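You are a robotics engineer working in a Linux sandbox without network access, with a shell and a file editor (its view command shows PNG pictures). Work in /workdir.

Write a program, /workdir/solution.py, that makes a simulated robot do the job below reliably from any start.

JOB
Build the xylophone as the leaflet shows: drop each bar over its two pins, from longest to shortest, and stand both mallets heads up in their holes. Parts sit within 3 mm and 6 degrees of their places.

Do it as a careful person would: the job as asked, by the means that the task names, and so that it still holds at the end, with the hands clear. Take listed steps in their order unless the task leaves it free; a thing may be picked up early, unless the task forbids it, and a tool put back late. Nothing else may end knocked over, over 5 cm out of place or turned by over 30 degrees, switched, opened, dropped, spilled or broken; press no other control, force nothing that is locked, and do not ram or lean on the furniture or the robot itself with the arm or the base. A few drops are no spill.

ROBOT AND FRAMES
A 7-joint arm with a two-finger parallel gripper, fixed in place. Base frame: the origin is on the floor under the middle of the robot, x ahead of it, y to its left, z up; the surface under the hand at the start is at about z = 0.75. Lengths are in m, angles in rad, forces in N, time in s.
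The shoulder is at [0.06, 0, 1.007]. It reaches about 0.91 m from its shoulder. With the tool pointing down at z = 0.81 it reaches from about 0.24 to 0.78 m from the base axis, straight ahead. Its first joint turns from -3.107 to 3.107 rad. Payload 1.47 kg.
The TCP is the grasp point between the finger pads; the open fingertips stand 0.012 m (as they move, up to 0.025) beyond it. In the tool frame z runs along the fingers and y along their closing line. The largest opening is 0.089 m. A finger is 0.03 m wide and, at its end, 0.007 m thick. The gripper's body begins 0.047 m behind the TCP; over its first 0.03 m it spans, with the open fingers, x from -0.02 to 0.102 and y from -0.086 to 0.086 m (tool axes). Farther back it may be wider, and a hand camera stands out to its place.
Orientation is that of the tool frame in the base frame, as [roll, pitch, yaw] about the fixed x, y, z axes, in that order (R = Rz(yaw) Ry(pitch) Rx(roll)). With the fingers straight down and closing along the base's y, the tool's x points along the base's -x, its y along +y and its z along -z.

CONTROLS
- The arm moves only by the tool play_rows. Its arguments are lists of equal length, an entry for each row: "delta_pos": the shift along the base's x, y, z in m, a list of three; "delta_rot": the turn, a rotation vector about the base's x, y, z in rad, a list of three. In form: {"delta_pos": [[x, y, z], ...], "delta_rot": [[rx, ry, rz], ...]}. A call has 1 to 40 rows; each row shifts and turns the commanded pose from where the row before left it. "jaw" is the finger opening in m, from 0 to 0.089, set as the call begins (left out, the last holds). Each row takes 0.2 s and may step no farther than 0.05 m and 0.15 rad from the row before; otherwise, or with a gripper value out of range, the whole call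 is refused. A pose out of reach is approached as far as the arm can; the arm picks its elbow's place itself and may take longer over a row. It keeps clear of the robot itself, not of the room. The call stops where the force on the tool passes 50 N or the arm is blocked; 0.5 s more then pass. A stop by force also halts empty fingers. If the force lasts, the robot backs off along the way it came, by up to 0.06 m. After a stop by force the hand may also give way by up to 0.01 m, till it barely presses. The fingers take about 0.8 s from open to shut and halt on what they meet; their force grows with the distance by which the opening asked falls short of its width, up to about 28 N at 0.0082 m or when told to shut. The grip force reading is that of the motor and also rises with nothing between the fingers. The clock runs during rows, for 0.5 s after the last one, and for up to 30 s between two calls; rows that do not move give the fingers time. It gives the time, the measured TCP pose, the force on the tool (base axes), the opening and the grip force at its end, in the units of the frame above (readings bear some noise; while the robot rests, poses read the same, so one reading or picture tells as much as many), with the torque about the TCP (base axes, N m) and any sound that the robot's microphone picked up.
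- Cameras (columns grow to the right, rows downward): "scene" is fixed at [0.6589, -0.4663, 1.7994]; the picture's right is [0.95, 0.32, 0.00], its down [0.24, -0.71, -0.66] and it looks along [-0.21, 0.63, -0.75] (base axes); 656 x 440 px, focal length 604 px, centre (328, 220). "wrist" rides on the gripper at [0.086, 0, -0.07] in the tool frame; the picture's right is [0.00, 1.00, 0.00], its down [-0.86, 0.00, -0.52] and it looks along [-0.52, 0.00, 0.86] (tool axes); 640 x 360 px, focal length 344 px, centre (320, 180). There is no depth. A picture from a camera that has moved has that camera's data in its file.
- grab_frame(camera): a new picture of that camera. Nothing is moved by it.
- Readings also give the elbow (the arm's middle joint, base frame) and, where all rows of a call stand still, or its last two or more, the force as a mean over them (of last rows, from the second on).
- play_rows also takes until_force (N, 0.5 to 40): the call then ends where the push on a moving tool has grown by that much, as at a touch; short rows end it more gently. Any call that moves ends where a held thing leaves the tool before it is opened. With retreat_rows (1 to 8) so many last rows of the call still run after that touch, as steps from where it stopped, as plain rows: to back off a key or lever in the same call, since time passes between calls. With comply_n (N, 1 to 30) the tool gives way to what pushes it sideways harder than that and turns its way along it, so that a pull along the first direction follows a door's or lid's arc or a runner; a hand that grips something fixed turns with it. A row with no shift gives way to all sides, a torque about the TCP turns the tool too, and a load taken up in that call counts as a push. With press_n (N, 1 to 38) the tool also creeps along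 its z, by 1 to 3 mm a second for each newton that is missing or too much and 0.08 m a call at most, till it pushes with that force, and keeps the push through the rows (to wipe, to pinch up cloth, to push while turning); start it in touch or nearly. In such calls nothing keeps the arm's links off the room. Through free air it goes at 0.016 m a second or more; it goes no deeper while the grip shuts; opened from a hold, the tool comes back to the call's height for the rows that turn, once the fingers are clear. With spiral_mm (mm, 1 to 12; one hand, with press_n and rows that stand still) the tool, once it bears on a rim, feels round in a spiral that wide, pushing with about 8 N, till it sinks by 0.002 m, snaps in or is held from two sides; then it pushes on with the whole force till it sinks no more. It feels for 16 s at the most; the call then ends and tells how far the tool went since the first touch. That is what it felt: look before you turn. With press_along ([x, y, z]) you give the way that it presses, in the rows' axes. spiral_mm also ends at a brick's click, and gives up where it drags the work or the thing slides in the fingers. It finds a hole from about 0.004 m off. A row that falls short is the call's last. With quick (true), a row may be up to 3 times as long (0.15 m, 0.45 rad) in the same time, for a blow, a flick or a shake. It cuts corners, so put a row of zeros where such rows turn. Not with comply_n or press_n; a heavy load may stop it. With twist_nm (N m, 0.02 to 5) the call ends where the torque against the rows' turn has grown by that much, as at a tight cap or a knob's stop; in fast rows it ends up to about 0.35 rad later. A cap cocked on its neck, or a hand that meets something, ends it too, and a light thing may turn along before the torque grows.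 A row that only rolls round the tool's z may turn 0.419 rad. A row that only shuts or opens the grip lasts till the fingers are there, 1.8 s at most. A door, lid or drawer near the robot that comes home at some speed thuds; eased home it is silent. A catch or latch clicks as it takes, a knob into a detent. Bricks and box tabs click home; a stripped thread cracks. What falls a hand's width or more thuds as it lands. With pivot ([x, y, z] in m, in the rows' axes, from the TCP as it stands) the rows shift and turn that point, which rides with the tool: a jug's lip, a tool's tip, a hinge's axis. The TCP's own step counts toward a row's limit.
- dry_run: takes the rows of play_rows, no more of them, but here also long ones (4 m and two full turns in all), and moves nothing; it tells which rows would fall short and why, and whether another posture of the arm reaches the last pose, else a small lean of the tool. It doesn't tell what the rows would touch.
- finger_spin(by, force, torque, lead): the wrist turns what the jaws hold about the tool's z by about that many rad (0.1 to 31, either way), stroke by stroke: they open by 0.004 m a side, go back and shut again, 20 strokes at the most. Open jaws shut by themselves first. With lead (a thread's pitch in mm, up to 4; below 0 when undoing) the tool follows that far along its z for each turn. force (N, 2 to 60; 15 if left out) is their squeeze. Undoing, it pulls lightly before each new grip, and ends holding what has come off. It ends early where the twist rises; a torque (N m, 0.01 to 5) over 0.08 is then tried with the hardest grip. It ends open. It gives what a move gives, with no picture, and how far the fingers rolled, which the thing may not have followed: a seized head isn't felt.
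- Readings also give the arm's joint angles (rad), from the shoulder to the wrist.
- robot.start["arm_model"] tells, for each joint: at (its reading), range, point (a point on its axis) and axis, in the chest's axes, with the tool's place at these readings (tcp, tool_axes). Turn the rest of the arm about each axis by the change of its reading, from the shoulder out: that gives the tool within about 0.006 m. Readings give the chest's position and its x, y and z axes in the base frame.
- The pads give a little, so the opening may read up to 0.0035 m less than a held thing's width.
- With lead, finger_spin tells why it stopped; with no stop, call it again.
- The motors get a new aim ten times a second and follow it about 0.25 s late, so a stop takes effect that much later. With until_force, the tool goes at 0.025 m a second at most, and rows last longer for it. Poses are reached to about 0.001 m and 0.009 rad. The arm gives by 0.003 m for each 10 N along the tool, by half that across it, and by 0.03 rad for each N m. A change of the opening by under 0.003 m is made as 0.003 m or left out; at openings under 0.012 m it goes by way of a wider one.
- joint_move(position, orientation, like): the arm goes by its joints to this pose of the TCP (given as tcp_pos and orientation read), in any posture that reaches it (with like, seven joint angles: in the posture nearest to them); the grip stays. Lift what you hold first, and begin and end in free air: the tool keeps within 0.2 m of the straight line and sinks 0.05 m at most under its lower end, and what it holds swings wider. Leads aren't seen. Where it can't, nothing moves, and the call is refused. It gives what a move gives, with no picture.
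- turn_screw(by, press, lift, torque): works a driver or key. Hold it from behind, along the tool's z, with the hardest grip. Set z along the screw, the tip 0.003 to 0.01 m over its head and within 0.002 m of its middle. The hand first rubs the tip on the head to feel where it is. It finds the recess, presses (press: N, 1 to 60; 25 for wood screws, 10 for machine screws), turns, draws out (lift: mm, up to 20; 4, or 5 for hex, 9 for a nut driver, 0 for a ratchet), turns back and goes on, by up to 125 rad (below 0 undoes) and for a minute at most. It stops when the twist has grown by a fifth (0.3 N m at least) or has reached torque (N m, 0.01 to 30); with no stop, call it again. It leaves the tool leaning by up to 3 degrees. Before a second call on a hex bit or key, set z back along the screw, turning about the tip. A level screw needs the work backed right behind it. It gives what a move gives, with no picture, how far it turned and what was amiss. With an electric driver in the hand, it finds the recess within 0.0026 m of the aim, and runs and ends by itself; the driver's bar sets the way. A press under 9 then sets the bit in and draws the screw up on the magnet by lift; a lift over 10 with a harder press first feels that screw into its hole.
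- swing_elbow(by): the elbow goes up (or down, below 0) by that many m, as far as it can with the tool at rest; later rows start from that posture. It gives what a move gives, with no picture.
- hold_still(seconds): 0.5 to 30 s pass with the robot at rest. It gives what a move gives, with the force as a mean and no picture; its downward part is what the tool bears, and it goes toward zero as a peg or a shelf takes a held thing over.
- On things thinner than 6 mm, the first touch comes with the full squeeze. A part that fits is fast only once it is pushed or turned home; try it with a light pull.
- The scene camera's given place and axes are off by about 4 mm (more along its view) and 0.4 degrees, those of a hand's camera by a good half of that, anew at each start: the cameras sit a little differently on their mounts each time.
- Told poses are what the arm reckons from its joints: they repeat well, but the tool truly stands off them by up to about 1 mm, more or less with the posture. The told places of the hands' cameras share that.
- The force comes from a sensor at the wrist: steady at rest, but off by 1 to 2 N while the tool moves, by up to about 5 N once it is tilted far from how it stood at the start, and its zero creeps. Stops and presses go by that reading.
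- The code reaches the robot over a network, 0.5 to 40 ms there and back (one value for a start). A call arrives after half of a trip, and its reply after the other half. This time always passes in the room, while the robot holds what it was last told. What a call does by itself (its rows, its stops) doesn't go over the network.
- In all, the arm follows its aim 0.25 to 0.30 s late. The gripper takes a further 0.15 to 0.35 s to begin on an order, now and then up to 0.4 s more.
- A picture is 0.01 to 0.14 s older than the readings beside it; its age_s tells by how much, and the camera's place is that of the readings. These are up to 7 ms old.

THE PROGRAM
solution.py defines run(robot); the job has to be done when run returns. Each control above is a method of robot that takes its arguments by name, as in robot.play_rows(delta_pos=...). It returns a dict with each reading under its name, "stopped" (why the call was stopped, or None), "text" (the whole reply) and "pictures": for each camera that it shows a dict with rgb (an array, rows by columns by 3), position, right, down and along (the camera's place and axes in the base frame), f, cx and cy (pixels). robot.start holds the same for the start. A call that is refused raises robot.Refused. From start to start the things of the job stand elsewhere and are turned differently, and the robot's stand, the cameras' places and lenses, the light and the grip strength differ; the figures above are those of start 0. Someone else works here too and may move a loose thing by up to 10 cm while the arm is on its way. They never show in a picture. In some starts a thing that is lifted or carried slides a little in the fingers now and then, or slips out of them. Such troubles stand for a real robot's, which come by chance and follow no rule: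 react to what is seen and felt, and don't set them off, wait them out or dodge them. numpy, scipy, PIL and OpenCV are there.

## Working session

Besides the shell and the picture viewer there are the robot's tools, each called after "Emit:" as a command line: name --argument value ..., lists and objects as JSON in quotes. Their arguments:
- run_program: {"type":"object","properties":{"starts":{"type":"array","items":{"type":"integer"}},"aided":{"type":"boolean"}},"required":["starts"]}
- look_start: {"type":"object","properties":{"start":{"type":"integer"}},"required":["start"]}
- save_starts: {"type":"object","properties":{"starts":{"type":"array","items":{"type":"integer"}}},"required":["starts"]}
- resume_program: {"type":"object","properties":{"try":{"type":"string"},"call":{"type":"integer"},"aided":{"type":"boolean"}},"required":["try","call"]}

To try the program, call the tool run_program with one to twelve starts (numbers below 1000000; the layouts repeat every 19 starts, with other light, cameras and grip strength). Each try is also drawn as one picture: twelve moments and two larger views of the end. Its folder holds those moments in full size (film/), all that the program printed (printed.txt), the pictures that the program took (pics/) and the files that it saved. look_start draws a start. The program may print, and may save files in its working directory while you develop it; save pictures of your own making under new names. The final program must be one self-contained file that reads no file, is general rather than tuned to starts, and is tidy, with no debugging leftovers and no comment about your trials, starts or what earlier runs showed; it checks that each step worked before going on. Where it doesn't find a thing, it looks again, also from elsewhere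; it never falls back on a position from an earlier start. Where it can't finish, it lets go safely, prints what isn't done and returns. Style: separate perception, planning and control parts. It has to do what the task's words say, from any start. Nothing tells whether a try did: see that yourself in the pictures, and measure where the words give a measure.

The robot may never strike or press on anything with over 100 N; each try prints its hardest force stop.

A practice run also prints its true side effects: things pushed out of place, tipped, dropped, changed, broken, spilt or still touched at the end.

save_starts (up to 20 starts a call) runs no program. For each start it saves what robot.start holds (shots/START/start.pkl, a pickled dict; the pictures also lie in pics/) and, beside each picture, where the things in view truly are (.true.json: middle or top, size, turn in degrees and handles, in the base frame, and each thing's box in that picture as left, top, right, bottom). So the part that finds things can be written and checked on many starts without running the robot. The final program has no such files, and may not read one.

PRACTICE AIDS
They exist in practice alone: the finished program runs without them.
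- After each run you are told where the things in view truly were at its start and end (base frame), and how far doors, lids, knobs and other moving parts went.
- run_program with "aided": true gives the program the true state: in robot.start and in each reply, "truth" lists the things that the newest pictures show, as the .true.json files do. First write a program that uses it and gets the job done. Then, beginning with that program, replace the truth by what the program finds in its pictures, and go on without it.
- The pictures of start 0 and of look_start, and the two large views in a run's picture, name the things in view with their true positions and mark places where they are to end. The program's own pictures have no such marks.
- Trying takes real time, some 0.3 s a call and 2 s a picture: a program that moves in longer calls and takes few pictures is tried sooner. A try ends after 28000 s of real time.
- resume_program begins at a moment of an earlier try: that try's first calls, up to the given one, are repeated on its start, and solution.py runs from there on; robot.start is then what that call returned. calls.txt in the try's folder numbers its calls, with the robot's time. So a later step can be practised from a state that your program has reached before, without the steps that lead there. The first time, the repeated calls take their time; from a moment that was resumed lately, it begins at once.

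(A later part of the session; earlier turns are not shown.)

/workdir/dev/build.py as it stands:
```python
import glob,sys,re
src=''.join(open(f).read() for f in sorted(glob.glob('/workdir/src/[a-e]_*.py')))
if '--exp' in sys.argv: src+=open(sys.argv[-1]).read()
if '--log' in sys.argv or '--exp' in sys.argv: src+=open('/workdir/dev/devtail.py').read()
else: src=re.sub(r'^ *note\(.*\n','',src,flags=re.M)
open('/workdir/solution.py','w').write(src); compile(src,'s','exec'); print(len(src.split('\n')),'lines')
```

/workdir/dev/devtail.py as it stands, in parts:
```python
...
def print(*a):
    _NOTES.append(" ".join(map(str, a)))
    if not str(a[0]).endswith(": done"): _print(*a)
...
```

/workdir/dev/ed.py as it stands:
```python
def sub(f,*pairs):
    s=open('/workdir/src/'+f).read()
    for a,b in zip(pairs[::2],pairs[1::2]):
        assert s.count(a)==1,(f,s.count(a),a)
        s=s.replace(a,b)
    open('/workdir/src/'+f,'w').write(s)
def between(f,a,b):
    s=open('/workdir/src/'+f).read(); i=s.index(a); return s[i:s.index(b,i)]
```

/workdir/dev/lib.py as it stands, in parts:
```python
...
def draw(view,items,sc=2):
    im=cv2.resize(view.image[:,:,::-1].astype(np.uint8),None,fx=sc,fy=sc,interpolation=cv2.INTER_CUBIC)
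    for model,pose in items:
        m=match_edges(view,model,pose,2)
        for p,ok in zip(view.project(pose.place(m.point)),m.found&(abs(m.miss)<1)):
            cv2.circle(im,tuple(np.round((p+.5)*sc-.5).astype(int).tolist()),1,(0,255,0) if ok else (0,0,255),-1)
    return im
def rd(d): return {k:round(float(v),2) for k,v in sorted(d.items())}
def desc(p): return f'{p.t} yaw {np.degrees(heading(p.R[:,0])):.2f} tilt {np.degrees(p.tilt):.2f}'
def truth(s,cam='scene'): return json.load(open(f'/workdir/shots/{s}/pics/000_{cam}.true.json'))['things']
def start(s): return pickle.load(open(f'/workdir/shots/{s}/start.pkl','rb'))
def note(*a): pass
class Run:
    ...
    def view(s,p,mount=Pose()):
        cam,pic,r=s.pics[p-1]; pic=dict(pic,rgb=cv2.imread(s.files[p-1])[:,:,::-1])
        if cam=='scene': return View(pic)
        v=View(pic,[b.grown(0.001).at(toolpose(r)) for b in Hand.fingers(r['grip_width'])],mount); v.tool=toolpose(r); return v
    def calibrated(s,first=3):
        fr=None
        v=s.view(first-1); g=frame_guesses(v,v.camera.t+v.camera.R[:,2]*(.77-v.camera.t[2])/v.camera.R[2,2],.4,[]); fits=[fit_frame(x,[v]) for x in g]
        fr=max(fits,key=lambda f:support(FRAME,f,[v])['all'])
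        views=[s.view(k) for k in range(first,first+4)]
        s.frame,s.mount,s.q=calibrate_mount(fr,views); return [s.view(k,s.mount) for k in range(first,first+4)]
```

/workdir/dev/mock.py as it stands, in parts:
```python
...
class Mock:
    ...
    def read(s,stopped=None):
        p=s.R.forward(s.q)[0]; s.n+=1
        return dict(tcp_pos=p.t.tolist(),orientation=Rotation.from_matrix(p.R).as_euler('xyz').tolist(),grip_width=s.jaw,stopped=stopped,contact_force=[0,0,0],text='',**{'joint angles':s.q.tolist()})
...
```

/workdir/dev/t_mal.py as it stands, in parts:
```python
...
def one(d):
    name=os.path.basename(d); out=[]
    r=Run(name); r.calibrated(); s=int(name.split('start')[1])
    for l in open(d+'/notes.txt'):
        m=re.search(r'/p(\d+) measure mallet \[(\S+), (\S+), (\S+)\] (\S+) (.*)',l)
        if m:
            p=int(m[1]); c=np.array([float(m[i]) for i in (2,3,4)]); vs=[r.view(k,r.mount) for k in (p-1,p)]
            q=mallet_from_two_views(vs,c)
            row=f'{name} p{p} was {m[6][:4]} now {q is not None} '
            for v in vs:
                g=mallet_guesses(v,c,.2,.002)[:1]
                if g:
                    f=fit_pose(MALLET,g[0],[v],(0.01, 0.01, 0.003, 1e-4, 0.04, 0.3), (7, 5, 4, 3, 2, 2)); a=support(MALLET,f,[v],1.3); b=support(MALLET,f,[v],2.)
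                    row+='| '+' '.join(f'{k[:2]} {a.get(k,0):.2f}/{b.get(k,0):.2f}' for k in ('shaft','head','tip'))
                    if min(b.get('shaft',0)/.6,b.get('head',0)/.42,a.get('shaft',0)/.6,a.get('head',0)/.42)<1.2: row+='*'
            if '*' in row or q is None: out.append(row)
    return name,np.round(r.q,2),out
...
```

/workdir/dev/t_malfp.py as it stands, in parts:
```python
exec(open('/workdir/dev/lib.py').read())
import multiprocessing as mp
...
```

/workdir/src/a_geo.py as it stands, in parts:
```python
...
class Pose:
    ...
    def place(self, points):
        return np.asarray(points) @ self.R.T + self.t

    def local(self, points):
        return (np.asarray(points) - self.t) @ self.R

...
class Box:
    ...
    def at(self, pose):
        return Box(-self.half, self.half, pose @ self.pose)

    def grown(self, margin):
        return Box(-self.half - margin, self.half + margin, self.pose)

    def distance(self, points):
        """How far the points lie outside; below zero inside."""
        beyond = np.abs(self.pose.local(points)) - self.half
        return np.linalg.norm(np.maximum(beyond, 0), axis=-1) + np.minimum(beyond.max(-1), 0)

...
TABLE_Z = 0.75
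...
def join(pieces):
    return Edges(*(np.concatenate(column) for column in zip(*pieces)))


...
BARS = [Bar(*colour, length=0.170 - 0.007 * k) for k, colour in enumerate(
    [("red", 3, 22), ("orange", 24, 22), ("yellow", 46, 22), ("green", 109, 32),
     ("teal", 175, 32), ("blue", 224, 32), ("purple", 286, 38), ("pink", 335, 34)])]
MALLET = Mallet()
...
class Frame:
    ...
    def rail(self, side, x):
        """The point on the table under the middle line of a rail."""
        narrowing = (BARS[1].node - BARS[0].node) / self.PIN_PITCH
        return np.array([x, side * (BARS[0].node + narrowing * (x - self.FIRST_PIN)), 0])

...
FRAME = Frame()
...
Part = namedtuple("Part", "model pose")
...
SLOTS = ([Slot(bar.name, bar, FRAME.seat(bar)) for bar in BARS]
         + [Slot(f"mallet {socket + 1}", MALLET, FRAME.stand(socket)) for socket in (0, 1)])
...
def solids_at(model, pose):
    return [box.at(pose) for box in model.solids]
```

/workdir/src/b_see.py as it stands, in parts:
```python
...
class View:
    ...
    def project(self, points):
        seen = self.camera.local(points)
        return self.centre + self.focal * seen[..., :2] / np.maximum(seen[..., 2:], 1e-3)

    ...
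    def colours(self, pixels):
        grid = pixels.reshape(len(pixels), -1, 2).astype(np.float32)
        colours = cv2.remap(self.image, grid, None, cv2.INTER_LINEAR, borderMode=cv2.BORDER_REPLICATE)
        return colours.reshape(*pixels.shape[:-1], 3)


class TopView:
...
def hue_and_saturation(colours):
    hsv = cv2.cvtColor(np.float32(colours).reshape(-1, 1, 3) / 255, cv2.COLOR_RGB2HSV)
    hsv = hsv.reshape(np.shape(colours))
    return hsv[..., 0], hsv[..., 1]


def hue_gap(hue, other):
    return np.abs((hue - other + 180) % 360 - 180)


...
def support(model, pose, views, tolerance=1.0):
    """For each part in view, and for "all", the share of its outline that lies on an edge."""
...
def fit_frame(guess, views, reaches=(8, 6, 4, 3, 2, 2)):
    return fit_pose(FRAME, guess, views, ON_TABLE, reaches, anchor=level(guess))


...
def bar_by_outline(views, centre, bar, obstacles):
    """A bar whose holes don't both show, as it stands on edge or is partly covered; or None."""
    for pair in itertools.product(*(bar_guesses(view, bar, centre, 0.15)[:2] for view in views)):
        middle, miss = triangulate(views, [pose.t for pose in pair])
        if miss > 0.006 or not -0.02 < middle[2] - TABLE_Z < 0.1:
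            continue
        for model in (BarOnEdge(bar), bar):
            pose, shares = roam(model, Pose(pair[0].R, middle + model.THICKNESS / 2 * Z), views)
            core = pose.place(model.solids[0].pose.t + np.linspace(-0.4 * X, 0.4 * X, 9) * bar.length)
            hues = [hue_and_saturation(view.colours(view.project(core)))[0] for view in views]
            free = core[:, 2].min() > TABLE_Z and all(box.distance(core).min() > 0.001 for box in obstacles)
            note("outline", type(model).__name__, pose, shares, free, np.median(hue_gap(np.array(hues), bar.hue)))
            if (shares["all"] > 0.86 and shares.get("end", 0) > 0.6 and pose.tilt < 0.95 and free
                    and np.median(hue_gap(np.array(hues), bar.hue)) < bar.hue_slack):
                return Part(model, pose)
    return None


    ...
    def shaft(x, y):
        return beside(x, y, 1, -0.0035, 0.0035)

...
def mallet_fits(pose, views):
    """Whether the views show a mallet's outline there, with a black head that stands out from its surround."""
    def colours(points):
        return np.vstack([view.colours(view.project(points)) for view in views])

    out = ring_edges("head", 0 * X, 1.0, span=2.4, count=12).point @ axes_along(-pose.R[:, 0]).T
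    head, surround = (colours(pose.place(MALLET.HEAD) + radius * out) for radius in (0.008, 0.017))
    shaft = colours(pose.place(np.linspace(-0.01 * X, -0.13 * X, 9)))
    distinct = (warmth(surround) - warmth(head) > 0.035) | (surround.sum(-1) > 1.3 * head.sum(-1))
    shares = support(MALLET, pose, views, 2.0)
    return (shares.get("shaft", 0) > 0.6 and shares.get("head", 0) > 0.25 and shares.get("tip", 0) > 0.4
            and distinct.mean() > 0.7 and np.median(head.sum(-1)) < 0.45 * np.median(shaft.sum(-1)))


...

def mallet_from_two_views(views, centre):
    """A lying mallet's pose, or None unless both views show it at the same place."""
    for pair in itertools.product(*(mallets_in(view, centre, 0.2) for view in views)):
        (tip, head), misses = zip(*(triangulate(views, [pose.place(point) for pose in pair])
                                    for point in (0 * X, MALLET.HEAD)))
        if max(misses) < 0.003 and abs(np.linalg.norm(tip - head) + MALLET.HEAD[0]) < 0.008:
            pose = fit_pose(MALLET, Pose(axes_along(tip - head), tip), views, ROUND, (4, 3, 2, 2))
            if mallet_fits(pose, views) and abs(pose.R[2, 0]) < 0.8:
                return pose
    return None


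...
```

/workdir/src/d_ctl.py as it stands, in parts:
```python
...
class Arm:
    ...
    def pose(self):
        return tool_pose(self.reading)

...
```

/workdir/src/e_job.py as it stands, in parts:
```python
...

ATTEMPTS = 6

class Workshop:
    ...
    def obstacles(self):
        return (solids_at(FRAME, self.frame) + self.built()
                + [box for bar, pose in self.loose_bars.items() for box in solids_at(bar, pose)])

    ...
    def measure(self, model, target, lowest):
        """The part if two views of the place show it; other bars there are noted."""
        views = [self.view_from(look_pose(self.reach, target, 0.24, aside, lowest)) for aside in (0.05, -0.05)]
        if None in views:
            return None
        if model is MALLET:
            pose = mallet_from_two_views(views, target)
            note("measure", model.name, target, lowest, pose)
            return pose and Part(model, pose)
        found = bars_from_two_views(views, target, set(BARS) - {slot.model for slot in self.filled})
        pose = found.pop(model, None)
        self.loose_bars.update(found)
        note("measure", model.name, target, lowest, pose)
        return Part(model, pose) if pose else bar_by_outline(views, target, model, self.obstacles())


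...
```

View /tmp/m.png

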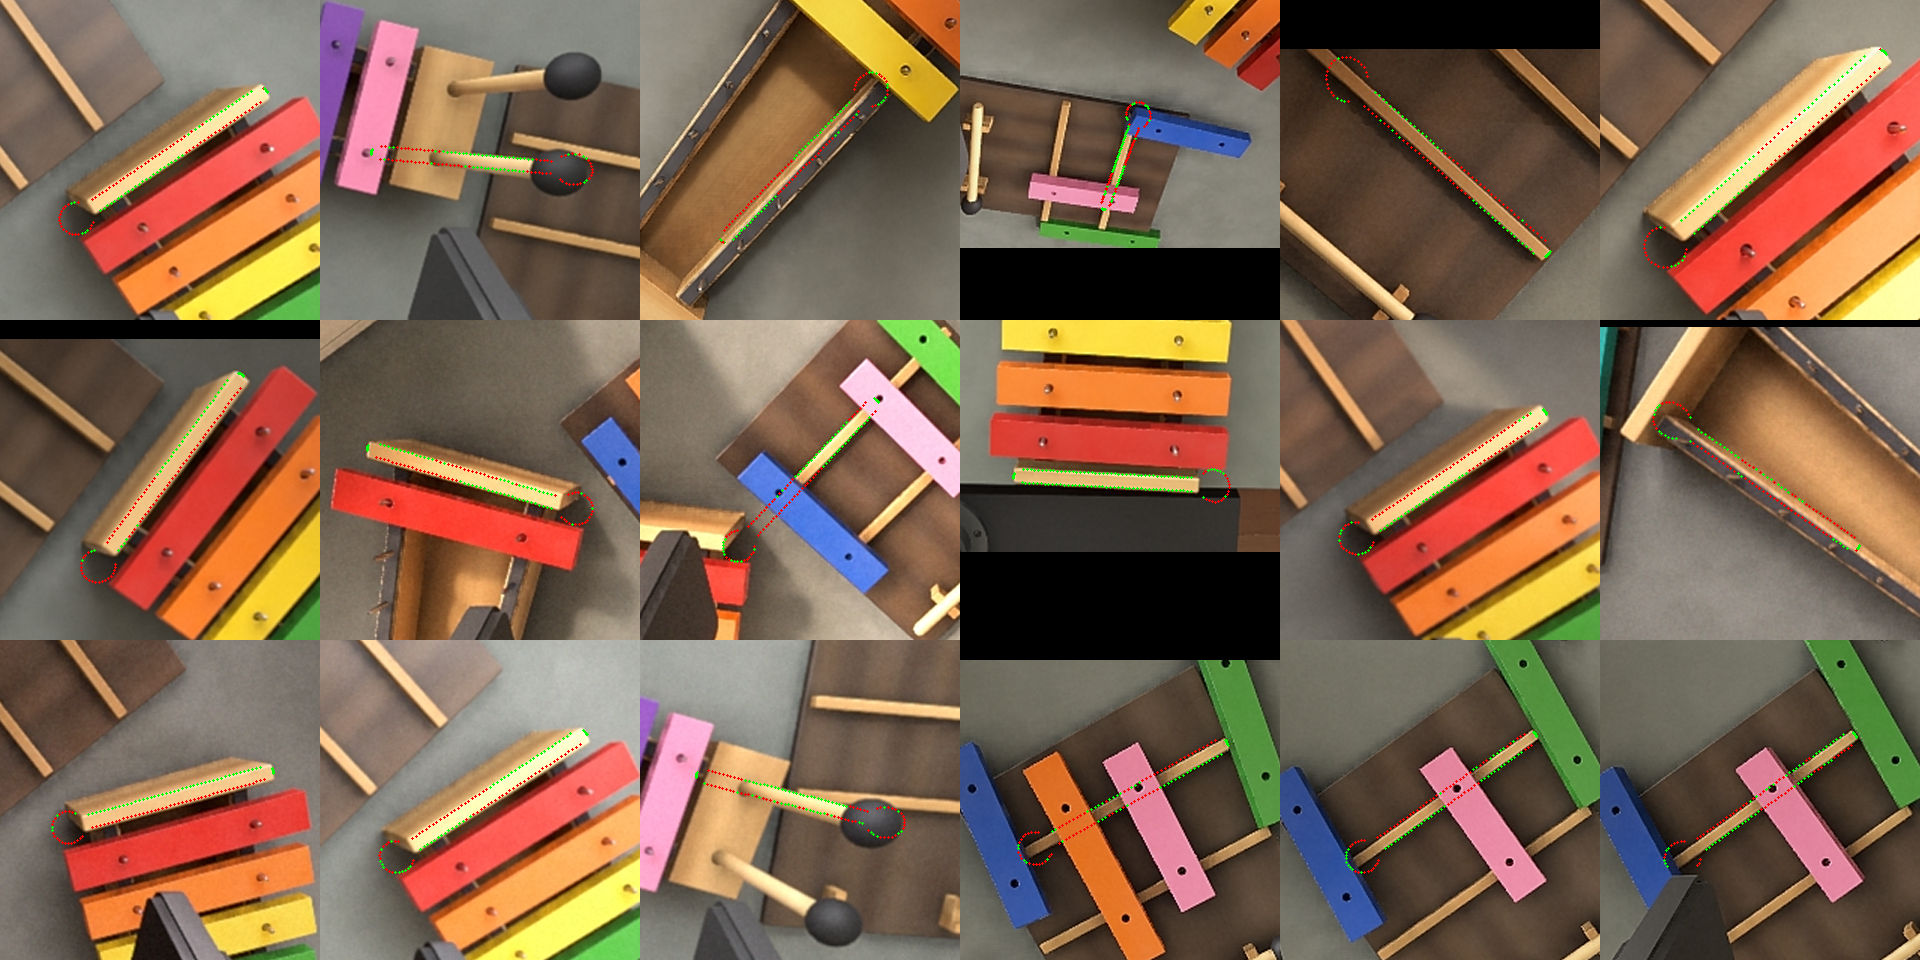

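```bash
cd /workdir && cat > /tmp/e.py <<'E'
exec(open('/workdir/dev/ed.py').read())
sub('b_see.py','''shares.get("shaft", 0) > 0.6 and shares.get("head", 0) > 0.25 and shares.get("tip", 0) > 0.4''','''shares.get("shaft", 0) > 0.62 and shares.get("head", 0) > 0.33 and shares.get("tip", 0) > 0.5''',
'''def mallet_from_two_views(views, centre):
    """A lying mallet's pose, or None unless both views show it at the same place."""''','''def mallet_from_two_views(views, centre, obstacles):
    """A lying mallet, or None unless both views show it at the same place."""''',
'''            if mallet_fits(pose, views) and abs(pose.R[2, 0]) < 0.8:
                return pose
''','''            if mallet_fits(pose, views) and abs(pose.R[2, 0]) < 0.8 and is_free(MALLET, pose, obstacles):
                return Part(MALLET, pose)
''',between('b_see.py','            core = pose.place','                return Part(model, pose)'),'''            hues = [hue_and_saturation(view.colours(view.project(core(model, pose))))[0] for view in views]
            note("outline", type(model).__name__, pose, shares, is_free(model, pose, obstacles), np.median(hue_gap(np.array(hues), bar.hue)))
            if (shares["all"] > 0.86 and shares.get("end", 0) > 0.6 and pose.tilt < 0.95
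                    and np.median(hue_gap(np.array(hues), bar.hue)) < bar.hue_slack and is_free(model, pose, obstacles)):
''')
sub('a_geo.py','''    return [box.at(pose) for box in model.solids]
''','''    return [box.at(pose) for box in model.solids]


def core(model, pose):
    """Points along the middle line of a bar or a mallet's shaft."""
    body = model.solids[0].at(pose)
    return body.pose.place(np.linspace(-0.8 * X, 0.8 * X, 9) * body.half)


def is_free(model, pose, obstacles):
    """Whether a part can lie at that pose: its core is neither in the table nor in one of the obstacles."""
    points = core(model, pose)
    return points[:, 2].min() > TABLE_Z - 0.004 and all(box.distance(points).min() > 0.001 for box in obstacles)
''')
sub('e_job.py','''            pose = mallet_from_two_views(views, target)
            note("measure", model.name, target, lowest, pose)
            return pose and Part(model, pose)
''','''            note("measure", model.name, target, lowest, (mallet_from_two_views(views, target, self.obstacles()) or [0, None])[1])
            return mallet_from_two_views(views, target, self.obstacles())
''','ATTEMPTS = 6','ATTEMPTS = 8')
E
python3 /tmp/e.py; cat > /tmp/a.py <<'E'
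exec(open('/workdir/dev/lib.py').read())
import multiprocessing as mp
def one(a):
    s,bar,c,first=a; bar=BARS[bar]
    r=Run(f'016_start{s}'); r.calibrated(); obs=solids_at(FRAME,r.frame)+[b for sl in SLOTS[:BARS.index(bar)] for b in solids_at(sl.model,r.frame@sl.pose)]; out=[]; t=time.time()
    for l in open(r.dir+'/notes.txt'):
        m=re.search(r'/p(\d+) measure (\w+) bar \[(\S+), (\S+), (\S+)\] (\S+) (.*)',l)
        if m and int(m[1])>first and len(out)<36:
            p=int(m[1]); tg=np.array([float(m[i]) for i in (3,4,5)]); part=bar_by_outline([r.view(k,r.mount) for k in (p-1,p)],tg,bar,obs)
            d=np.linalg.norm(tg[:2]-c)
            out.append(f'{d:.2f}:'+('-' if part is None else ('OK' if np.linalg.norm(part.pose.t[:2]-c)<.02 and part.model is not bar else 'BAD '+type(part.model).__name__+desc(part.pose))))
    return s,round(time.time()-t),' '.join(out)
with mp.Pool(2) as P:
    for x in P.map(one,[(5,1,(.472,.344),36),(9,1,(.453,.298),24)]): print(*x)
E
OMP_NUM_THREADS=1 python3 /tmp/a.py
```

```text
5 125 0.09:- 0.01:OK 0.25:- 0.00:OK 0.24:- 0.14:- 0.20:- 0.19:- 0.14:- 0.03:OK 0.20:- 0.20:- 0.18:- 0.12:- 0.20:- 0.22:- 0.52:- 0.54:- 0.59:- 0.26:- 0.04:- 0.07:- 0.04:OK 0.22:- 0.15:- 0.23:- 0.08:- 0.23:- 0.16:- 0.16:- 0.15:- 0.00:OK 0.04:- 0.56:- 0.48:- 0.19:-
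9 74 0.11:OK 0.17:- 0.18:OK 0.12:OK 0.18:OK 0.17:OK 0.20:OK 0.19:OK 0.15:OK 0.54:- 0.20:- 0.22:- 0.16:OK 0.21:BAD BarOnEdge[0.3651 0.4839 0.795 ] yaw 40.91 tilt 35.09 0.53:- 0.54:- 0.53:- 0.53:- 0.08:OK 0.08:- 0.16:OK 0.19:OK 0.24:- 0.23:- 0.11:OK 0.15:OK 0.15:OK 0.15:- 0.25:- 0.23:BAD BarOnEdge[0.3641 0.4834 0.8004] yaw 40.80 tilt 8.57 0.49:- 0.55:- 0.49:- 0.26:- 0.20:- 0.20:-
```

```bash
cd /workdir && cat > /tmp/a.py <<'E'
import os; os.environ['NOTES']='1'
exec(open('/workdir/dev/lib.py').read())
def note(*a):
    if a[0]=='outline' and a[3]['all']>.8: print('   ',a[1],desc(a[2]),rd(a[3]),a[4:])
r=Run('016_start9'); r.calibrated(); bar=BARS[1]; obs=solids_at(FRAME,r.frame)+solids_at(BARS[0],r.frame@SLOTS[0].pose); n=0; ims=[]
for l in open(r.dir+'/notes.txt'):
    m=re.search(r'/p(\d+) measure (\w+) bar \[(\S+), (\S+), (\S+)\] (\S+) (.*)',l)
    if m and int(m[1])>24:
        n+=1
        if n not in (1,14,30): continue
        p=int(m[1]); tg=np.array([float(m[i]) for i in (3,4,5)]); vs=[r.view(k,r.mount) for k in (p-1,p)]; part=bar_by_outline(vs,tg,bar,obs)
        c=core(*part); print(p,min(b.distance(c).min() for b in obs),[np.median(hue_and_saturation(v.colours(v.project(c)))[1]) for v in vs])
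        for v in vs:
            im=draw(v,[part],2); u=(v.project(part.pose.t)*2).astype(int); im=cv2.copyMakeBorder(im,200,200,200,200,0); ims.append(im[u[1]:u[1]+400,u[0]:u[0]+400])
cv2.imwrite('/tmp/m.png',np.hstack(ims[2:]))
E
OMP_NUM_THREADS=1 python3 /tmp/a.py
```

```text
    BarOnEdge [0.4528 0.2994 0.7758] yaw 85.02 tilt 0.51 {'all': 0.98, 'end': 1.0, 'side': 0.98} (True, 2.420639)
26 0.06799667000597065 [0.812835, 0.83217394]
    BarOnEdge [0.3651 0.4839 0.795 ] yaw 40.91 tilt 35.09 {'all': 0.87, 'end': 0.62, 'side': 0.88} (True, 5.335663)
60 0.00521162423569333 [0.6207076, 0.47489548]
    BarOnEdge [0.3641 0.4834 0.8004] yaw 40.80 tilt 8.57 {'all': 1.0, 'end': 0.88, 'side': 1.0} (True, 6.645874)
100 0.0014925480660718691 [0.42274514, 0.092026666]
```

View /tmp/m.png

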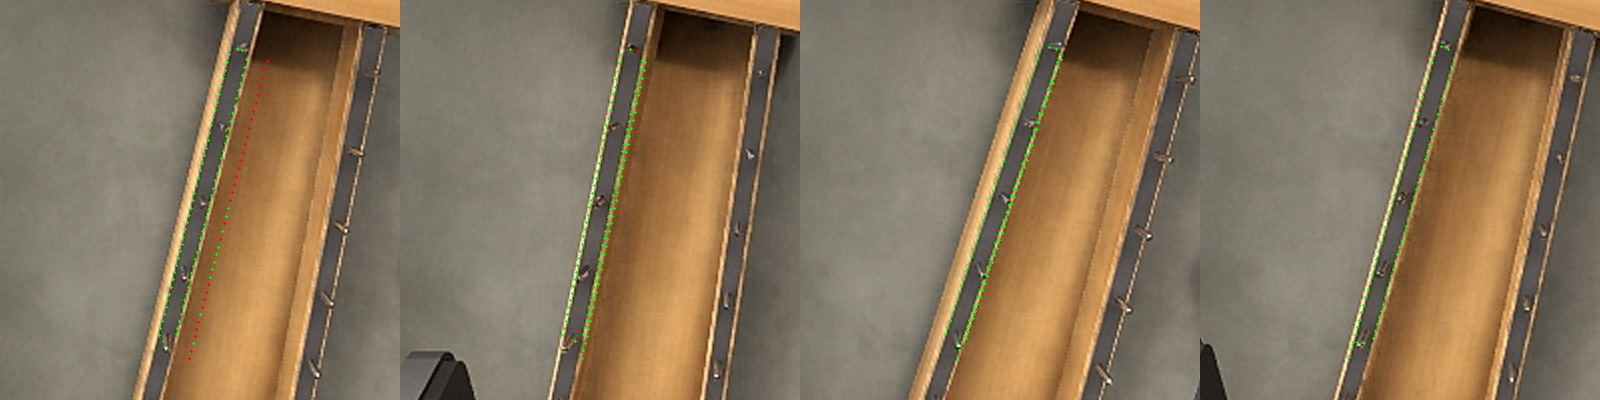

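```bash
cd /workdir && cat > /tmp/e.py <<'E'
exec(open('/workdir/dev/ed.py').read())
sub('a_geo.py','''    """Points along the middle line of a bar or a mallet's shaft."""
    body = model.solids[0].at(pose)
    return body.pose.place(np.linspace(-0.8 * X, 0.8 * X, 9) * body.half)
''','''    """Points a little under the surface of a bar or of a mallet's shaft."""
    return model.solids[0].at(pose).grown(-0.003).points(0.01)
''','''TABLE_Z - 0.004 and all(box.distance(points).min() > 0.001 for''','''TABLE_Z - 0.006 and all(box.distance(points).min() > 0 for''')
E
python3 /tmp/e.py; cat > /tmp/a.py <<'E'
exec(open('/workdir/dev/lib.py').read())
import multiprocessing as mp
def one(a):
    s,bar,c,first=a; bar=BARS[bar]
    r=Run(f'016_start{s}'); r.calibrated(); obs=solids_at(FRAME,r.frame)+[b for sl in SLOTS[:BARS.index(bar)] for b in solids_at(sl.model,r.frame@sl.pose)]; out=[]; t=time.time()
    for l in open(r.dir+'/notes.txt'):
        m=re.search(r'/p(\d+) measure (\w+) bar \[(\S+), (\S+), (\S+)\] (\S+) (.*)',l)
        if m and int(m[1])>first and len(out)<70:
            p=int(m[1]); tg=np.array([float(m[i]) for i in (3,4,5)]); part=bar_by_outline([r.view(k,r.mount) for k in (p-1,p)],tg,bar,obs)
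            d=np.linalg.norm(tg[:2]-c)
            out.append(f'{d:.2f}:'+('-' if part is None else ('OK' if np.linalg.norm(part.pose.t[:2]-c)<.02 and part.model is not bar else 'BAD '+type(part.model).__name__+desc(part.pose))))
    return s,round(time.time()-t),' '.join(o for o in out if o[-1]!='-' or float(o[:4])<.1),len(out)
with mp.Pool(2) as P:
    for x in P.map(one,[(5,1,(.472,.344),36),(9,1,(.453,.298),24)]): print(*x)
E
OMP_NUM_THREADS=1 python3 /tmp/a.py; sed -n 85,135p dev/mock.py
```

```text
5 254 0.09:- 0.01:OK 0.00:OK 0.03:OK 0.04:- 0.07:- 0.04:OK 0.08:- 0.00:OK 0.04:- 0.01:OK 0.05:OK 0.07:- 0.04:OK 70
9 170 0.11:OK 0.18:OK 0.12:OK 0.18:OK 0.17:OK 0.20:OK 0.19:OK 0.15:OK 0.16:OK 0.08:OK 0.08:- 0.16:OK 0.19:OK 0.11:OK 0.15:OK 0.15:OK 0.23:BAD BarOnEdge[0.3641 0.4834 0.8004] yaw 40.80 tilt 8.57 0.15:OK 0.18:OK 0.18:OK 0.18:OK 0.21:BAD BarOnEdge[0.3669 0.4856 0.7988] yaw 40.77 tilt 11.09 0.16:OK 0.09:OK 0.08:OK 0.16:OK 70
    def hold_still(s,seconds): return s.read()
def FRB(w):
    if not hasattr(w,'frb'): w.frb=[Box((-.197,-.085,0),(.14,.085,.065),w.frame),FRAME.screens[0].at(w.frame)]
    return w.frb
def simulate(seed,verbose=False,stress=False):
    t0=time.process_time(); w=World(seed); w.width=0; m=Mock(w); G=globals()
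    class V:
        def behind(s,*a): return s
    Arm.scene_view=lambda s:V(); Arm.wrist_view=lambda s:V()
    Workshop.frame_in=lambda s,*a:w.frame; Workshop.track_frame=lambda s,*a:True; Workshop.sits=lambda s,sl,v:sl in s.filled or sys._getframe(1).f_code.co_name in('lay_bar','stand_mallet')
    G['calibrate_mount']=lambda f,views:(f,Pose(),[1]*len(views))
    def where(model): return w.mallets[0] if model is MALLET else w.bars[model]
    G['mallet_guesses']=lambda *a:[w.mallets[0]]; G['bar_guesses']=lambda v,bar,*a:[w.bars[bar]]
    G['leads']=lambda v,model,c:[where(model).place(model.MIDDLE)]
    G['mallet_from_two_views']=lambda *a:w.mallets[0]
    G['bars_from_two_views']=lambda v,c,bars:{b:w.bars[b] for b in bars if np.linalg.norm(w.bars[b].t-c)<.15}
    def st(v,model,pose): w.width=model.GRIP_WIDTH; return pose
    G['still_there']=st; G['held_part']=lambda v,model,e,t:e; G['with_tip_at_height']=lambda mal,*a:mal; G['socket_centre']=lambda v,e:e
    leans=[.006*turn(w.g.uniform(0,6.3)*Z)[:,0],0*X]
    G['lean_of']=lambda *a:leans.pop() if leans else 0*X
    G['bare_places']=lambda v,c0:[Pose(turn(a*Z),at_z(c,TABLE_Z)) for a in (0,1.5) for c in (c0,c0+.1*X,c0-.1*X) if np.linalg.norm(c-w.frame.t)>.25]
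    def feel(s,*poses,force=3.,step=.0015):
        if sys._getframe(1).f_code.co_name=='touch_block' and step<.002: s.play([s.aim.shifted(-.009*Z)],.005,until_force=1); return True
        return not s.play(poses,max(step,.0041),until_force=force)
    Arm.feel=feel
    b=m.b=Builder(m)
    sm=Builder.stand_mallet
    def lay(tool):
        Builder.lay_down(b,tool); p=(tool or b.taken_at)@b.arm.in_hand
        if w.width==.01: w.mallets[0]=p
        else: w.bars[BARS[len(b.shop.filled)]]=p
    b.lay_down=lay
    def stand(slot): sm(b,slot); w.mallets.pop(0)
    b.stand_mallet=stand
    w.mallets.sort(key=lambda p:-w.frame.local(p.place(MALLET.MIDDLE))[0])
    buf=io.StringIO()
    with contextlib.redirect_stdout(buf): b.build(); b.free_hand()
    msgs=[l for l in buf.getvalue().split('\n') if l and not l.endswith('done')]
    lim=dict(self=.025,mast=.005,limit=.01,leaf=.02,linkz=.01,mallet=.008,frame=-.006,speed=.3,short=0)
    bad={k:v for k,v in m.worst.items() if v[0]<lim[k] or verbose}
    return f"{w.info} filled {len(b.shop.filled)} calls {m.n} rows {m.rows} halts {m.halts} cpu {time.process_time()-t0:.0f}"+''.join(f'\n     {k} {v}' for k,v in bad.items())+''.join('\n     > '+x for x in list(dict.fromkeys(msgs))[:4])
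if __name__=='__main__':
    import multiprocessing as mp
    a,b=int(sys.argv[1]),int(sys.argv[2])
    with mp.Pool(os.cpu_count()) as p:
        for r in p.imap(simulate,range(a,b) if len(sys.argv)==3 else map(int,sys.argv[1:])):
            if '\n' in r or b-a<9 or len(sys.argv)>3: print(r,flush=True)
```

```bash
cd /workdir && cat > /tmp/a.py <<'E'
exec(open('/workdir/dev/lib.py').read())
r=Run('016_start9'); r.calibrated(); print(desc(r.frame),r.q); print([t for t in truth(9) if 'frame' in t['name']][0]['centre'])
print(r.frame.local([0.3641,0.4834,0.8004]), FRAME.rail(1,r.frame.local([0.3641,0.4834,0.8004])[0]))
for p in (23,26,60,100):
    v=r.view(p,r.mount); f=fit_frame(r.frame,[v],(16,12,8,6,4,3,2,2)); print(p,desc(f),rd(support(FRAME,f,[v])))
E
OMP_NUM_THREADS=1 python3 /tmp/a.py
```

```text
[0.3638 0.4299 0.75  ] yaw 43.56 tilt 0.05 [0.876953125, 0.897887323943662, 0.9495967741935484, 0.8644578313253012]
[0.364, 0.43, 0.782]
[0.0371 0.0386 0.0503] [0.0371 0.0374 0.    ]
23 [0.3638 0.4299 0.75  ] yaw 43.56 tilt 0.00 {'all': 0.0}
26 [0.3637 0.4309 0.75  ] yaw 43.63 tilt 0.01 {'all': 0.87, 'felt': 0.88, 'pin': 0.81, 'plate': 0.96}
60 [0.363  0.4304 0.7501] yaw 43.65 tilt 0.01 {'all': 0.88, 'block': 1.0, 'felt': 0.92, 'pin': 0.72, 'socket': 1.0}
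100 [0.3632 0.4303 0.75  ] yaw 43.63 tilt 0.01 {'all': 0.93, 'block': 1.0, 'felt': 0.95, 'pin': 0.82, 'socket': 1.0}
```

```bash
cd /workdir && cat > /tmp/e.py <<'E'
exec(open('/workdir/dev/ed.py').read())
sub('b_see.py','''shares.get("end", 0) > 0.6 and pose.tilt < 0.95''','''shares.get("end", 0) > 0.6 and pose.R[2, 2] > 0.58''')
s=open('/workdir/dev/mock.py').read().replace("lambda *a:w.mallets[0]\n    G['bars","lambda *a:Part(MALLET,w.mallets[0])\n    G['bars"); open('/workdir/dev/mock.py','w').write(s)
E
python3 /tmp/e.py
cat > dev/x_chaos.py <<'E'


# ---- experiment: bars dropped at random moments of a carry; beliefs shifted as if things were moved ----
class _Chaos:
    def __init__(s, robot):
        s._r = robot; s.start = robot.start; s.Refused = robot.Refused; s.last = robot.start
        s.g = np.random.default_rng(int(abs(np.sum(robot.start["pictures"]["scene"]["position"])) * 1e6)); s.drops = 0; s.shut = False; s.streak = 0
    def __getattr__(s, name): return getattr(s._r, name)
    def play_rows(s, **kw):
        if "jaw" in kw: s.shut = kw["jaw"] == 0
        rows = len(kw["delta_pos"]); w = s.last["grip_width"]
        if s.shut and w > .02 and rows >= 8 and "until_force" not in kw and "jaw" not in kw and np.linalg.norm(np.sum(kw["delta_pos"], 0)) > .1:
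            if s.streak < 2 and s.g.random() < .45:
                s.streak += 1
                k = int(s.g.integers(1, rows - 2))
                r = s._r.play_rows(delta_pos=kw["delta_pos"][:k], delta_rot=kw["delta_rot"][:k])
                note("CHAOS drop", k, rows, r["tcp_pos"])
                s._r.play_rows(delta_pos=kw["delta_pos"][k:], delta_rot=kw["delta_rot"][k:], jaw=w + .012)
                s.last = s._r.play_rows(delta_pos=[[0, 0, 0]], delta_rot=[[0, 0, 0]], jaw=0.0)
                return s.last
            s.streak = 0
        s.last = s._r.play_rows(**kw)
        return s.last
_run0 = run
def run(robot): _run0(_Chaos(robot))
E
python3 dev/build.py --exp dev/x_chaos.py
```

```text
2085 lines
```

Emit:
run_program --starts '[5,7,9,2,12,17]'

```text
start 5: the program ran to its end; ended at 863 s after 583 calls; force stops 0; side effects: none; picture: runs/018_start5/film.png
truly, at the start (base frame, m): xylophone frame middle [0.387, 0.457, 0.782], turned 95.0 degrees; red bar middle [0.182, 0.684, 0.771], turned -43.0 degrees; orange bar middle [0.626, 0.257, 0.771], turned -52.0 degrees; yellow bar middle [0.105, 0.756, 0.771], turned -43.0 degrees; green bar middle [0.691, 0.174, 0.771], turned -52.0 degrees; teal bar middle [0.221, 0.647, 0.771], turned -43.0 degrees; blue bar middle [0.594, 0.3, 0.771], turned -52.0 degrees; purple bar middle [0.144, 0.72, 0.771], turned -43.0 degrees; pink bar middle [0.659, 0.216, 0.771], turned -52.0 degrees; mallet middle [0.077, 0.615, 0.774], turned 47.0 degrees; mallet middle [0.544, 0.164, 0.774], turned 38.0 degrees
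truly, at the end (base frame, m): xylophone frame middle [0.387, 0.457, 0.782], turned 95.0 degrees; red bar middle [0.401, 0.297, 0.801], turned 95.0 degrees; orange bar middle [0.398, 0.337, 0.801], turned -86.0 degrees; yellow bar middle [0.394, 0.378, 0.801], turned -85.0 degrees; green bar middle [0.392, 0.417, 0.801], turned -87.0 degrees; teal bar middle [0.387, 0.457, 0.801], turned -85.0 degrees; blue bar middle [0.384, 0.497, 0.801], turned -86.0 degrees; purple bar middle [0.381, 0.536, 0.801], turned -86.0 degrees; pink bar middle [0.377, 0.577, 0.801], turned -85.0 degrees; mallet middle [0.4, 0.633, 0.847], turned 176.0 degrees; mallet middle [0.348, 0.628, 0.847], turned 176.0 degrees; xylophone leaflet middle [0.694, 0.683, 0.883], turned -53.0 degrees; orange t-shirt middle [0.329, 0.851, 0.784], its own corners (two of the hem, then the upper outer ends) [[0.382, 0.91, 0.751], [0.341, 0.852, 0.751], [0.225, 0.88, 0.751], [0.411, 0.845, 0.751]], the middle of its top edge [0.264, 0.802, 0.76], 17% lying open; bar board middle [0.144, 0.681, 0.762], turned -43.0 degrees
red bar: it slipped out of the fingers
yellow bar: it slipped out of the fingers
yellow bar: it slipped out of the fingers
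yellow bar: it stood on edge and has to be laid flat
yellow bar: it stood on edge and has to be laid flat
green bar: it slipped out of the fingers
teal bar: it slipped out of the fingers
blue bar: it slipped out of the fingers
blue bar: it slipped out of the fingers
The xylophone is built.

start 7: the program ran to its end; ended at 758 s after 502 calls; force stops 0; side effects: none; picture: runs/018_start7/film.png
truly, at the start (base frame, m): xylophone frame middle [0.397, 0.382, 0.782], turned -121.0 degrees; red bar middle [0.133, 0.597, 0.771], turned -38.0 degrees; orange bar middle [0.564, 0.198, 0.771], turned -53.0 degrees; yellow bar middle [0.049, 0.662, 0.771], turned -38.0 degrees; green bar middle [0.628, 0.113, 0.771], turned -53.0 degrees; teal bar middle [0.229, 0.54, 0.765], turned -138.0 degrees; blue bar middle [0.532, 0.248, 0.771], turned -62.0 degrees; purple bar middle [0.091, 0.63, 0.771], turned -38.0 degrees; pink bar middle [0.596, 0.155, 0.771], turned -53.0 degrees; mallet middle [0.035, 0.518, 0.774], turned 52.0 degrees; mallet middle [0.481, 0.104, 0.774], turned 37.0 degrees; bar board middle [0.095, 0.591, 0.762], turned -38.0 degrees
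truly, at the end (base frame, m): xylophone frame middle [0.397, 0.382, 0.782], turned -121.0 degrees; red bar middle [0.481, 0.519, 0.801], turned -121.0 degrees; orange bar middle [0.459, 0.485, 0.801], turned -121.0 degrees; yellow bar middle [0.438, 0.45, 0.801], turned -121.0 degrees; green bar middle [0.418, 0.417, 0.801], turned -122.0 degrees; teal bar middle [0.397, 0.382, 0.801], turned -121.0 degrees; blue bar middle [0.376, 0.348, 0.801], turned -122.0 degrees; purple bar middle [0.356, 0.314, 0.801], turned -121.0 degrees; pink bar middle [0.334, 0.28, 0.801], turned 59.0 degrees; mallet middle [0.284, 0.248, 0.847], turned 150.0 degrees; mallet middle [0.329, 0.22, 0.847], turned 150.0 degrees; bar board middle [0.557, 0.159, 0.762], turned -53.0 degrees
red bar: it slipped out of the fingers
green bar: it slipped out of the fingers
green bar: it slipped out of the fingers
teal bar: it slipped out of the fingers
pink bar: it slipped out of the fingers
The xylophone is built.

start 9: the program ran to its end; ended at 826 s after 547 calls; force stops 0; side effects: none; picture: runs/018_start9/film.png
truly, at the start (base frame, m): xylophone frame middle [0.364, 0.43, 0.782], turned 44.0 degrees; red bar middle [0.147, 0.648, 0.771], turned -39.0 degrees; orange bar middle [0.569, 0.206, 0.771], turned -45.0 degrees; yellow bar middle [0.065, 0.716, 0.771], turned -39.0 degrees; green bar middle [0.644, 0.131, 0.771], turned -45.0 degrees; teal bar middle [0.188, 0.615, 0.771], turned -39.0 degrees; blue bar middle [0.54, 0.362, 0.76], turned 20.0 degrees; purple bar middle [0.106, 0.682, 0.771], turned -39.0 degrees; pink bar middle [0.606, 0.169, 0.771], turned -45.0 degrees; mallet middle [0.046, 0.573, 0.774], turned 51.0 degrees; mallet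 middle [0.499, 0.103, 0.774], turned 45.0 degrees
truly, at the end (base frame, m): xylophone frame middle [0.364, 0.43, 0.782], turned 44.0 degrees; red bar middle [0.247, 0.319, 0.801], turned 44.0 degrees; orange bar middle [0.277, 0.346, 0.801], turned 44.0 degrees; yellow bar middle [0.306, 0.374, 0.801], turned -136.0 degrees; green bar middle [0.336, 0.402, 0.801], turned 43.0 degrees; teal bar middle [0.364, 0.429, 0.801], turned 44.0 degrees; blue bar middle [0.392, 0.457, 0.801], turned 44.0 degrees; purple bar middle [0.422, 0.484, 0.801], turned 43.0 degrees; pink bar middle [0.452, 0.512, 0.801], turned -136.0 degrees; mallet middle [0.508, 0.531, 0.847], turned -72.0 degrees; mallet middle [0.472, 0.568, 0.847], turned 164.0 degrees; xylophone leaflet middle [0.655, 0.639, 0.883], turned -38.0 degrees; bar board middle [0.569, 0.168, 0.762], turned -45.0 degrees
orange bar: it slipped out of the fingers
orange bar: it slipped out of the fingers
yellow bar: it slipped out of the fingers
yellow bar: it slipped out of the fingers
teal bar: it slipped out of the fingers
teal bar: it slipped out of the fingers
pink bar: it slipped out of the fingers
The xylophone is built.

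start 2: the program ran to its end; ended at 601 s after 411 calls; force stops 0; side effects: none; picture: runs/018_start2/film.png
truly, at the start (base frame, m): xylophone frame middle [0.381, 0.32, 0.782], turned -68.0 degrees; red bar middle [0.171, 0.534, 0.771], turned -45.0 degrees; orange bar middle [0.614, 0.115, 0.771], turned -48.0 degrees; yellow bar middle [0.096, 0.608, 0.771], turned -45.0 degrees; green bar middle [0.729, 0.04, 0.767], turned -26.0 degrees; teal bar middle [0.208, 0.496, 0.771], turned -45.0 degrees; blue bar middle [0.579, 0.155, 0.771], turned -48.0 degrees; purple bar middle [0.133, 0.571, 0.771], turned -45.0 degrees; pink bar middle [0.649, 0.075, 0.771], turned -48.0 degrees; mallet middle [0.063, 0.468, 0.774], turned 45.0 degrees; mallet middle [0.538, 0.016, 0.774], turned 42.0 degrees; bar board middle [0.132, 0.532, 0.762], turned -45.0 degrees; orange t-shirt middle [0.329, 0.71, 0.784], its own corners (two of the hem, then the upper outer ends) [[0.382, 0.769, 0.751], [0.341, 0.71, 0.751], [0.225, 0.739, 0.751], [0.411, 0.704, 0.751]], the middle of its top edge [0.264, 0.661, 0.76], 17% lying open; xylophone leaflet middle [0.686, 0.501, 0.883], turned -35.0 degrees
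truly, at the end (base frame, m): xylophone frame middle [0.381, 0.32, 0.782], turned -68.0 degrees; red bar middle [0.321, 0.468, 0.801], turned -67.0 degrees; orange bar middle [0.337, 0.432, 0.801], turned -69.0 degrees; yellow bar middle [0.351, 0.394, 0.801], turned -68.0 degrees; green bar middle [0.366, 0.357, 0.801], turned -68.0 degrees; teal bar middle [0.381, 0.32, 0.801], turned -68.0 degrees; blue bar middle [0.396, 0.284, 0.801], turned -68.0 degrees; purple bar middle [0.41, 0.246, 0.801], turned -68.0 degrees; pink bar middle [0.426, 0.207, 0.801], turned -68.0 degrees; mallet middle [0.422, 0.149, 0.847], turned 163.0 degrees; mallet middle [0.47, 0.168, 0.847], turned -107.0 degrees; bar board middle [0.611, 0.077, 0.762], turned -48.0 degrees
green bar: it has been moved
blue bar: it slipped out of the fingers
pink bar: it slipped out of the fingers
The xylophone is built.

start 12: the program ran to its end; ended at 480 s after 324 calls; force stops 0; side effects: none; picture: runs/018_start12/film.png
truly, at the start (base frame, m): xylophone frame middle [0.336, 0.419, 0.782], turned -47.0 degrees; red bar middle [0.09, 0.593, 0.771], turned -43.0 degrees; orange bar middle [0.534, 0.171, 0.771], turned -45.0 degrees; yellow bar middle [0.013, 0.665, 0.771], turned -43.0 degrees; green bar middle [0.634, 0.074, 0.767], turned -13.0 degrees; teal bar middle [0.129, 0.556, 0.771], turned -43.0 degrees; blue bar middle [0.496, 0.208, 0.771], turned -45.0 degrees; purple bar middle [0.052, 0.629, 0.771], turned -43.0 degrees; pink bar middle [0.571, 0.133, 0.771], turned -45.0 degrees; mallet middle [-0.015, 0.524, 0.774], turned 47.0 degrees; mallet middle [0.464, 0.068, 0.774], turned 45.0 degrees; bar board middle [0.532, 0.132, 0.762],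 turned -45.0 degrees; xylophone leaflet middle [0.608, 0.602, 0.883], turned -30.0 degrees
truly, at the end (base frame, m): xylophone frame middle [0.335, 0.419, 0.782], turned -47.0 degrees; red bar middle [0.227, 0.535, 0.801], turned -47.0 degrees; orange bar middle [0.504, 0.272, 0.756], turned 125.0 degrees; yellow bar middle [0.013, 0.665, 0.771], turned -43.0 degrees; green bar middle [0.634, 0.071, 0.767], turned -13.0 degrees; teal bar middle [0.129, 0.556, 0.771], turned -43.0 degrees; blue bar middle [0.501, 0.202, 0.771], turned -40.0 degrees; purple bar middle [0.052, 0.629, 0.771], turned -43.0 degrees; pink bar middle [0.572, 0.129, 0.771], turned -46.0 degrees; mallet middle [-0.015, 0.524, 0.774], turned 47.0 degrees; mallet middle [0.463, 0.065, 0.774], turned 44.0 degrees; bar board middle [0.533, 0.128, 0.762], turned -46.0 degrees; red plug middle [0.744, 0.121, 0.757], turned 135.0 degrees; xylophone leaflet middle [0.608, 0.602, 0.883], turned -30.0 degrees; red plug middle [0.774, 0.091, 0.757], turned 135.0 degrees; red patch lead middle [0.851, 0.197, 0.753]
orange bar: it slipped out of the fingers
orange bar: it slipped out of the fingers
orange bar: the fingers meet something beside it
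orange bar: the fingers meet something beside it
orange bar: the fingers meet something beside it
orange bar: the fingers meet something beside it
orange bar: the fingers meet something beside it
orange bar: the fingers meet something beside it
Not done: orange bar, yellow bar, green bar, teal bar, blue bar, purple bar, pink bar, mallet 1, mallet 2

start 17: the program ran to its end; ended at 669 s after 448 calls; force stops 0; side effects: none; picture: runs/018_start17/film.png
truly, at the start (base frame, m): xylophone frame middle [0.495, 0.436, 0.782], turned -51.0 degrees; red bar middle [0.277, 0.64, 0.771], turned -45.0 degrees; orange bar middle [0.703, 0.212, 0.771], turned -45.0 degrees; yellow bar middle [0.202, 0.715, 0.771], turned -45.0 degrees; green bar middle [0.831, 0.147, 0.77], turned 105.0 degrees; teal bar middle [0.314, 0.602, 0.771], turned -45.0 degrees; blue bar middle [0.665, 0.249, 0.771], turned -45.0 degrees; purple bar middle [0.239, 0.677, 0.771], turned -45.0 degrees; pink bar middle [0.741, 0.174, 0.771], turned -45.0 degrees; mallet middle [0.169, 0.574, 0.774], turned 45.0 degrees; mallet middle [0.634, 0.108, 0.774], turned 45.0 degrees
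truly, at the end (base frame, m): xylophone frame middle [0.495, 0.436, 0.782], turned -51.0 degrees; red bar middle [0.395, 0.56, 0.801], turned -51.0 degrees; orange bar middle [0.419, 0.529, 0.801], turned -52.0 degrees; yellow bar middle [0.445, 0.498, 0.801], turned -52.0 degrees; green bar middle [0.47, 0.466, 0.801], turned -51.0 degrees; teal bar middle [0.495, 0.436, 0.801], turned -52.0 degrees; blue bar middle [0.52, 0.404, 0.801], turned -51.0 degrees; purple bar middle [0.545, 0.374, 0.801], turned -51.0 degrees; pink bar middle [0.569, 0.342, 0.801], turned -53.0 degrees; mallet middle [0.584, 0.284, 0.847], turned -130.0 degrees; mallet middle [0.624, 0.317, 0.847], turned -99.0 degrees; bar board middle [0.702, 0.173, 0.762], turned -45.0 degrees; red plug middle [0.914, 0.163, 0.757], turned 135.0 degrees
yellow bar: it slipped out of the fingers
green bar: it slipped out of the fingers
green bar: it slipped out of the fingers
The xylophone is built.
```

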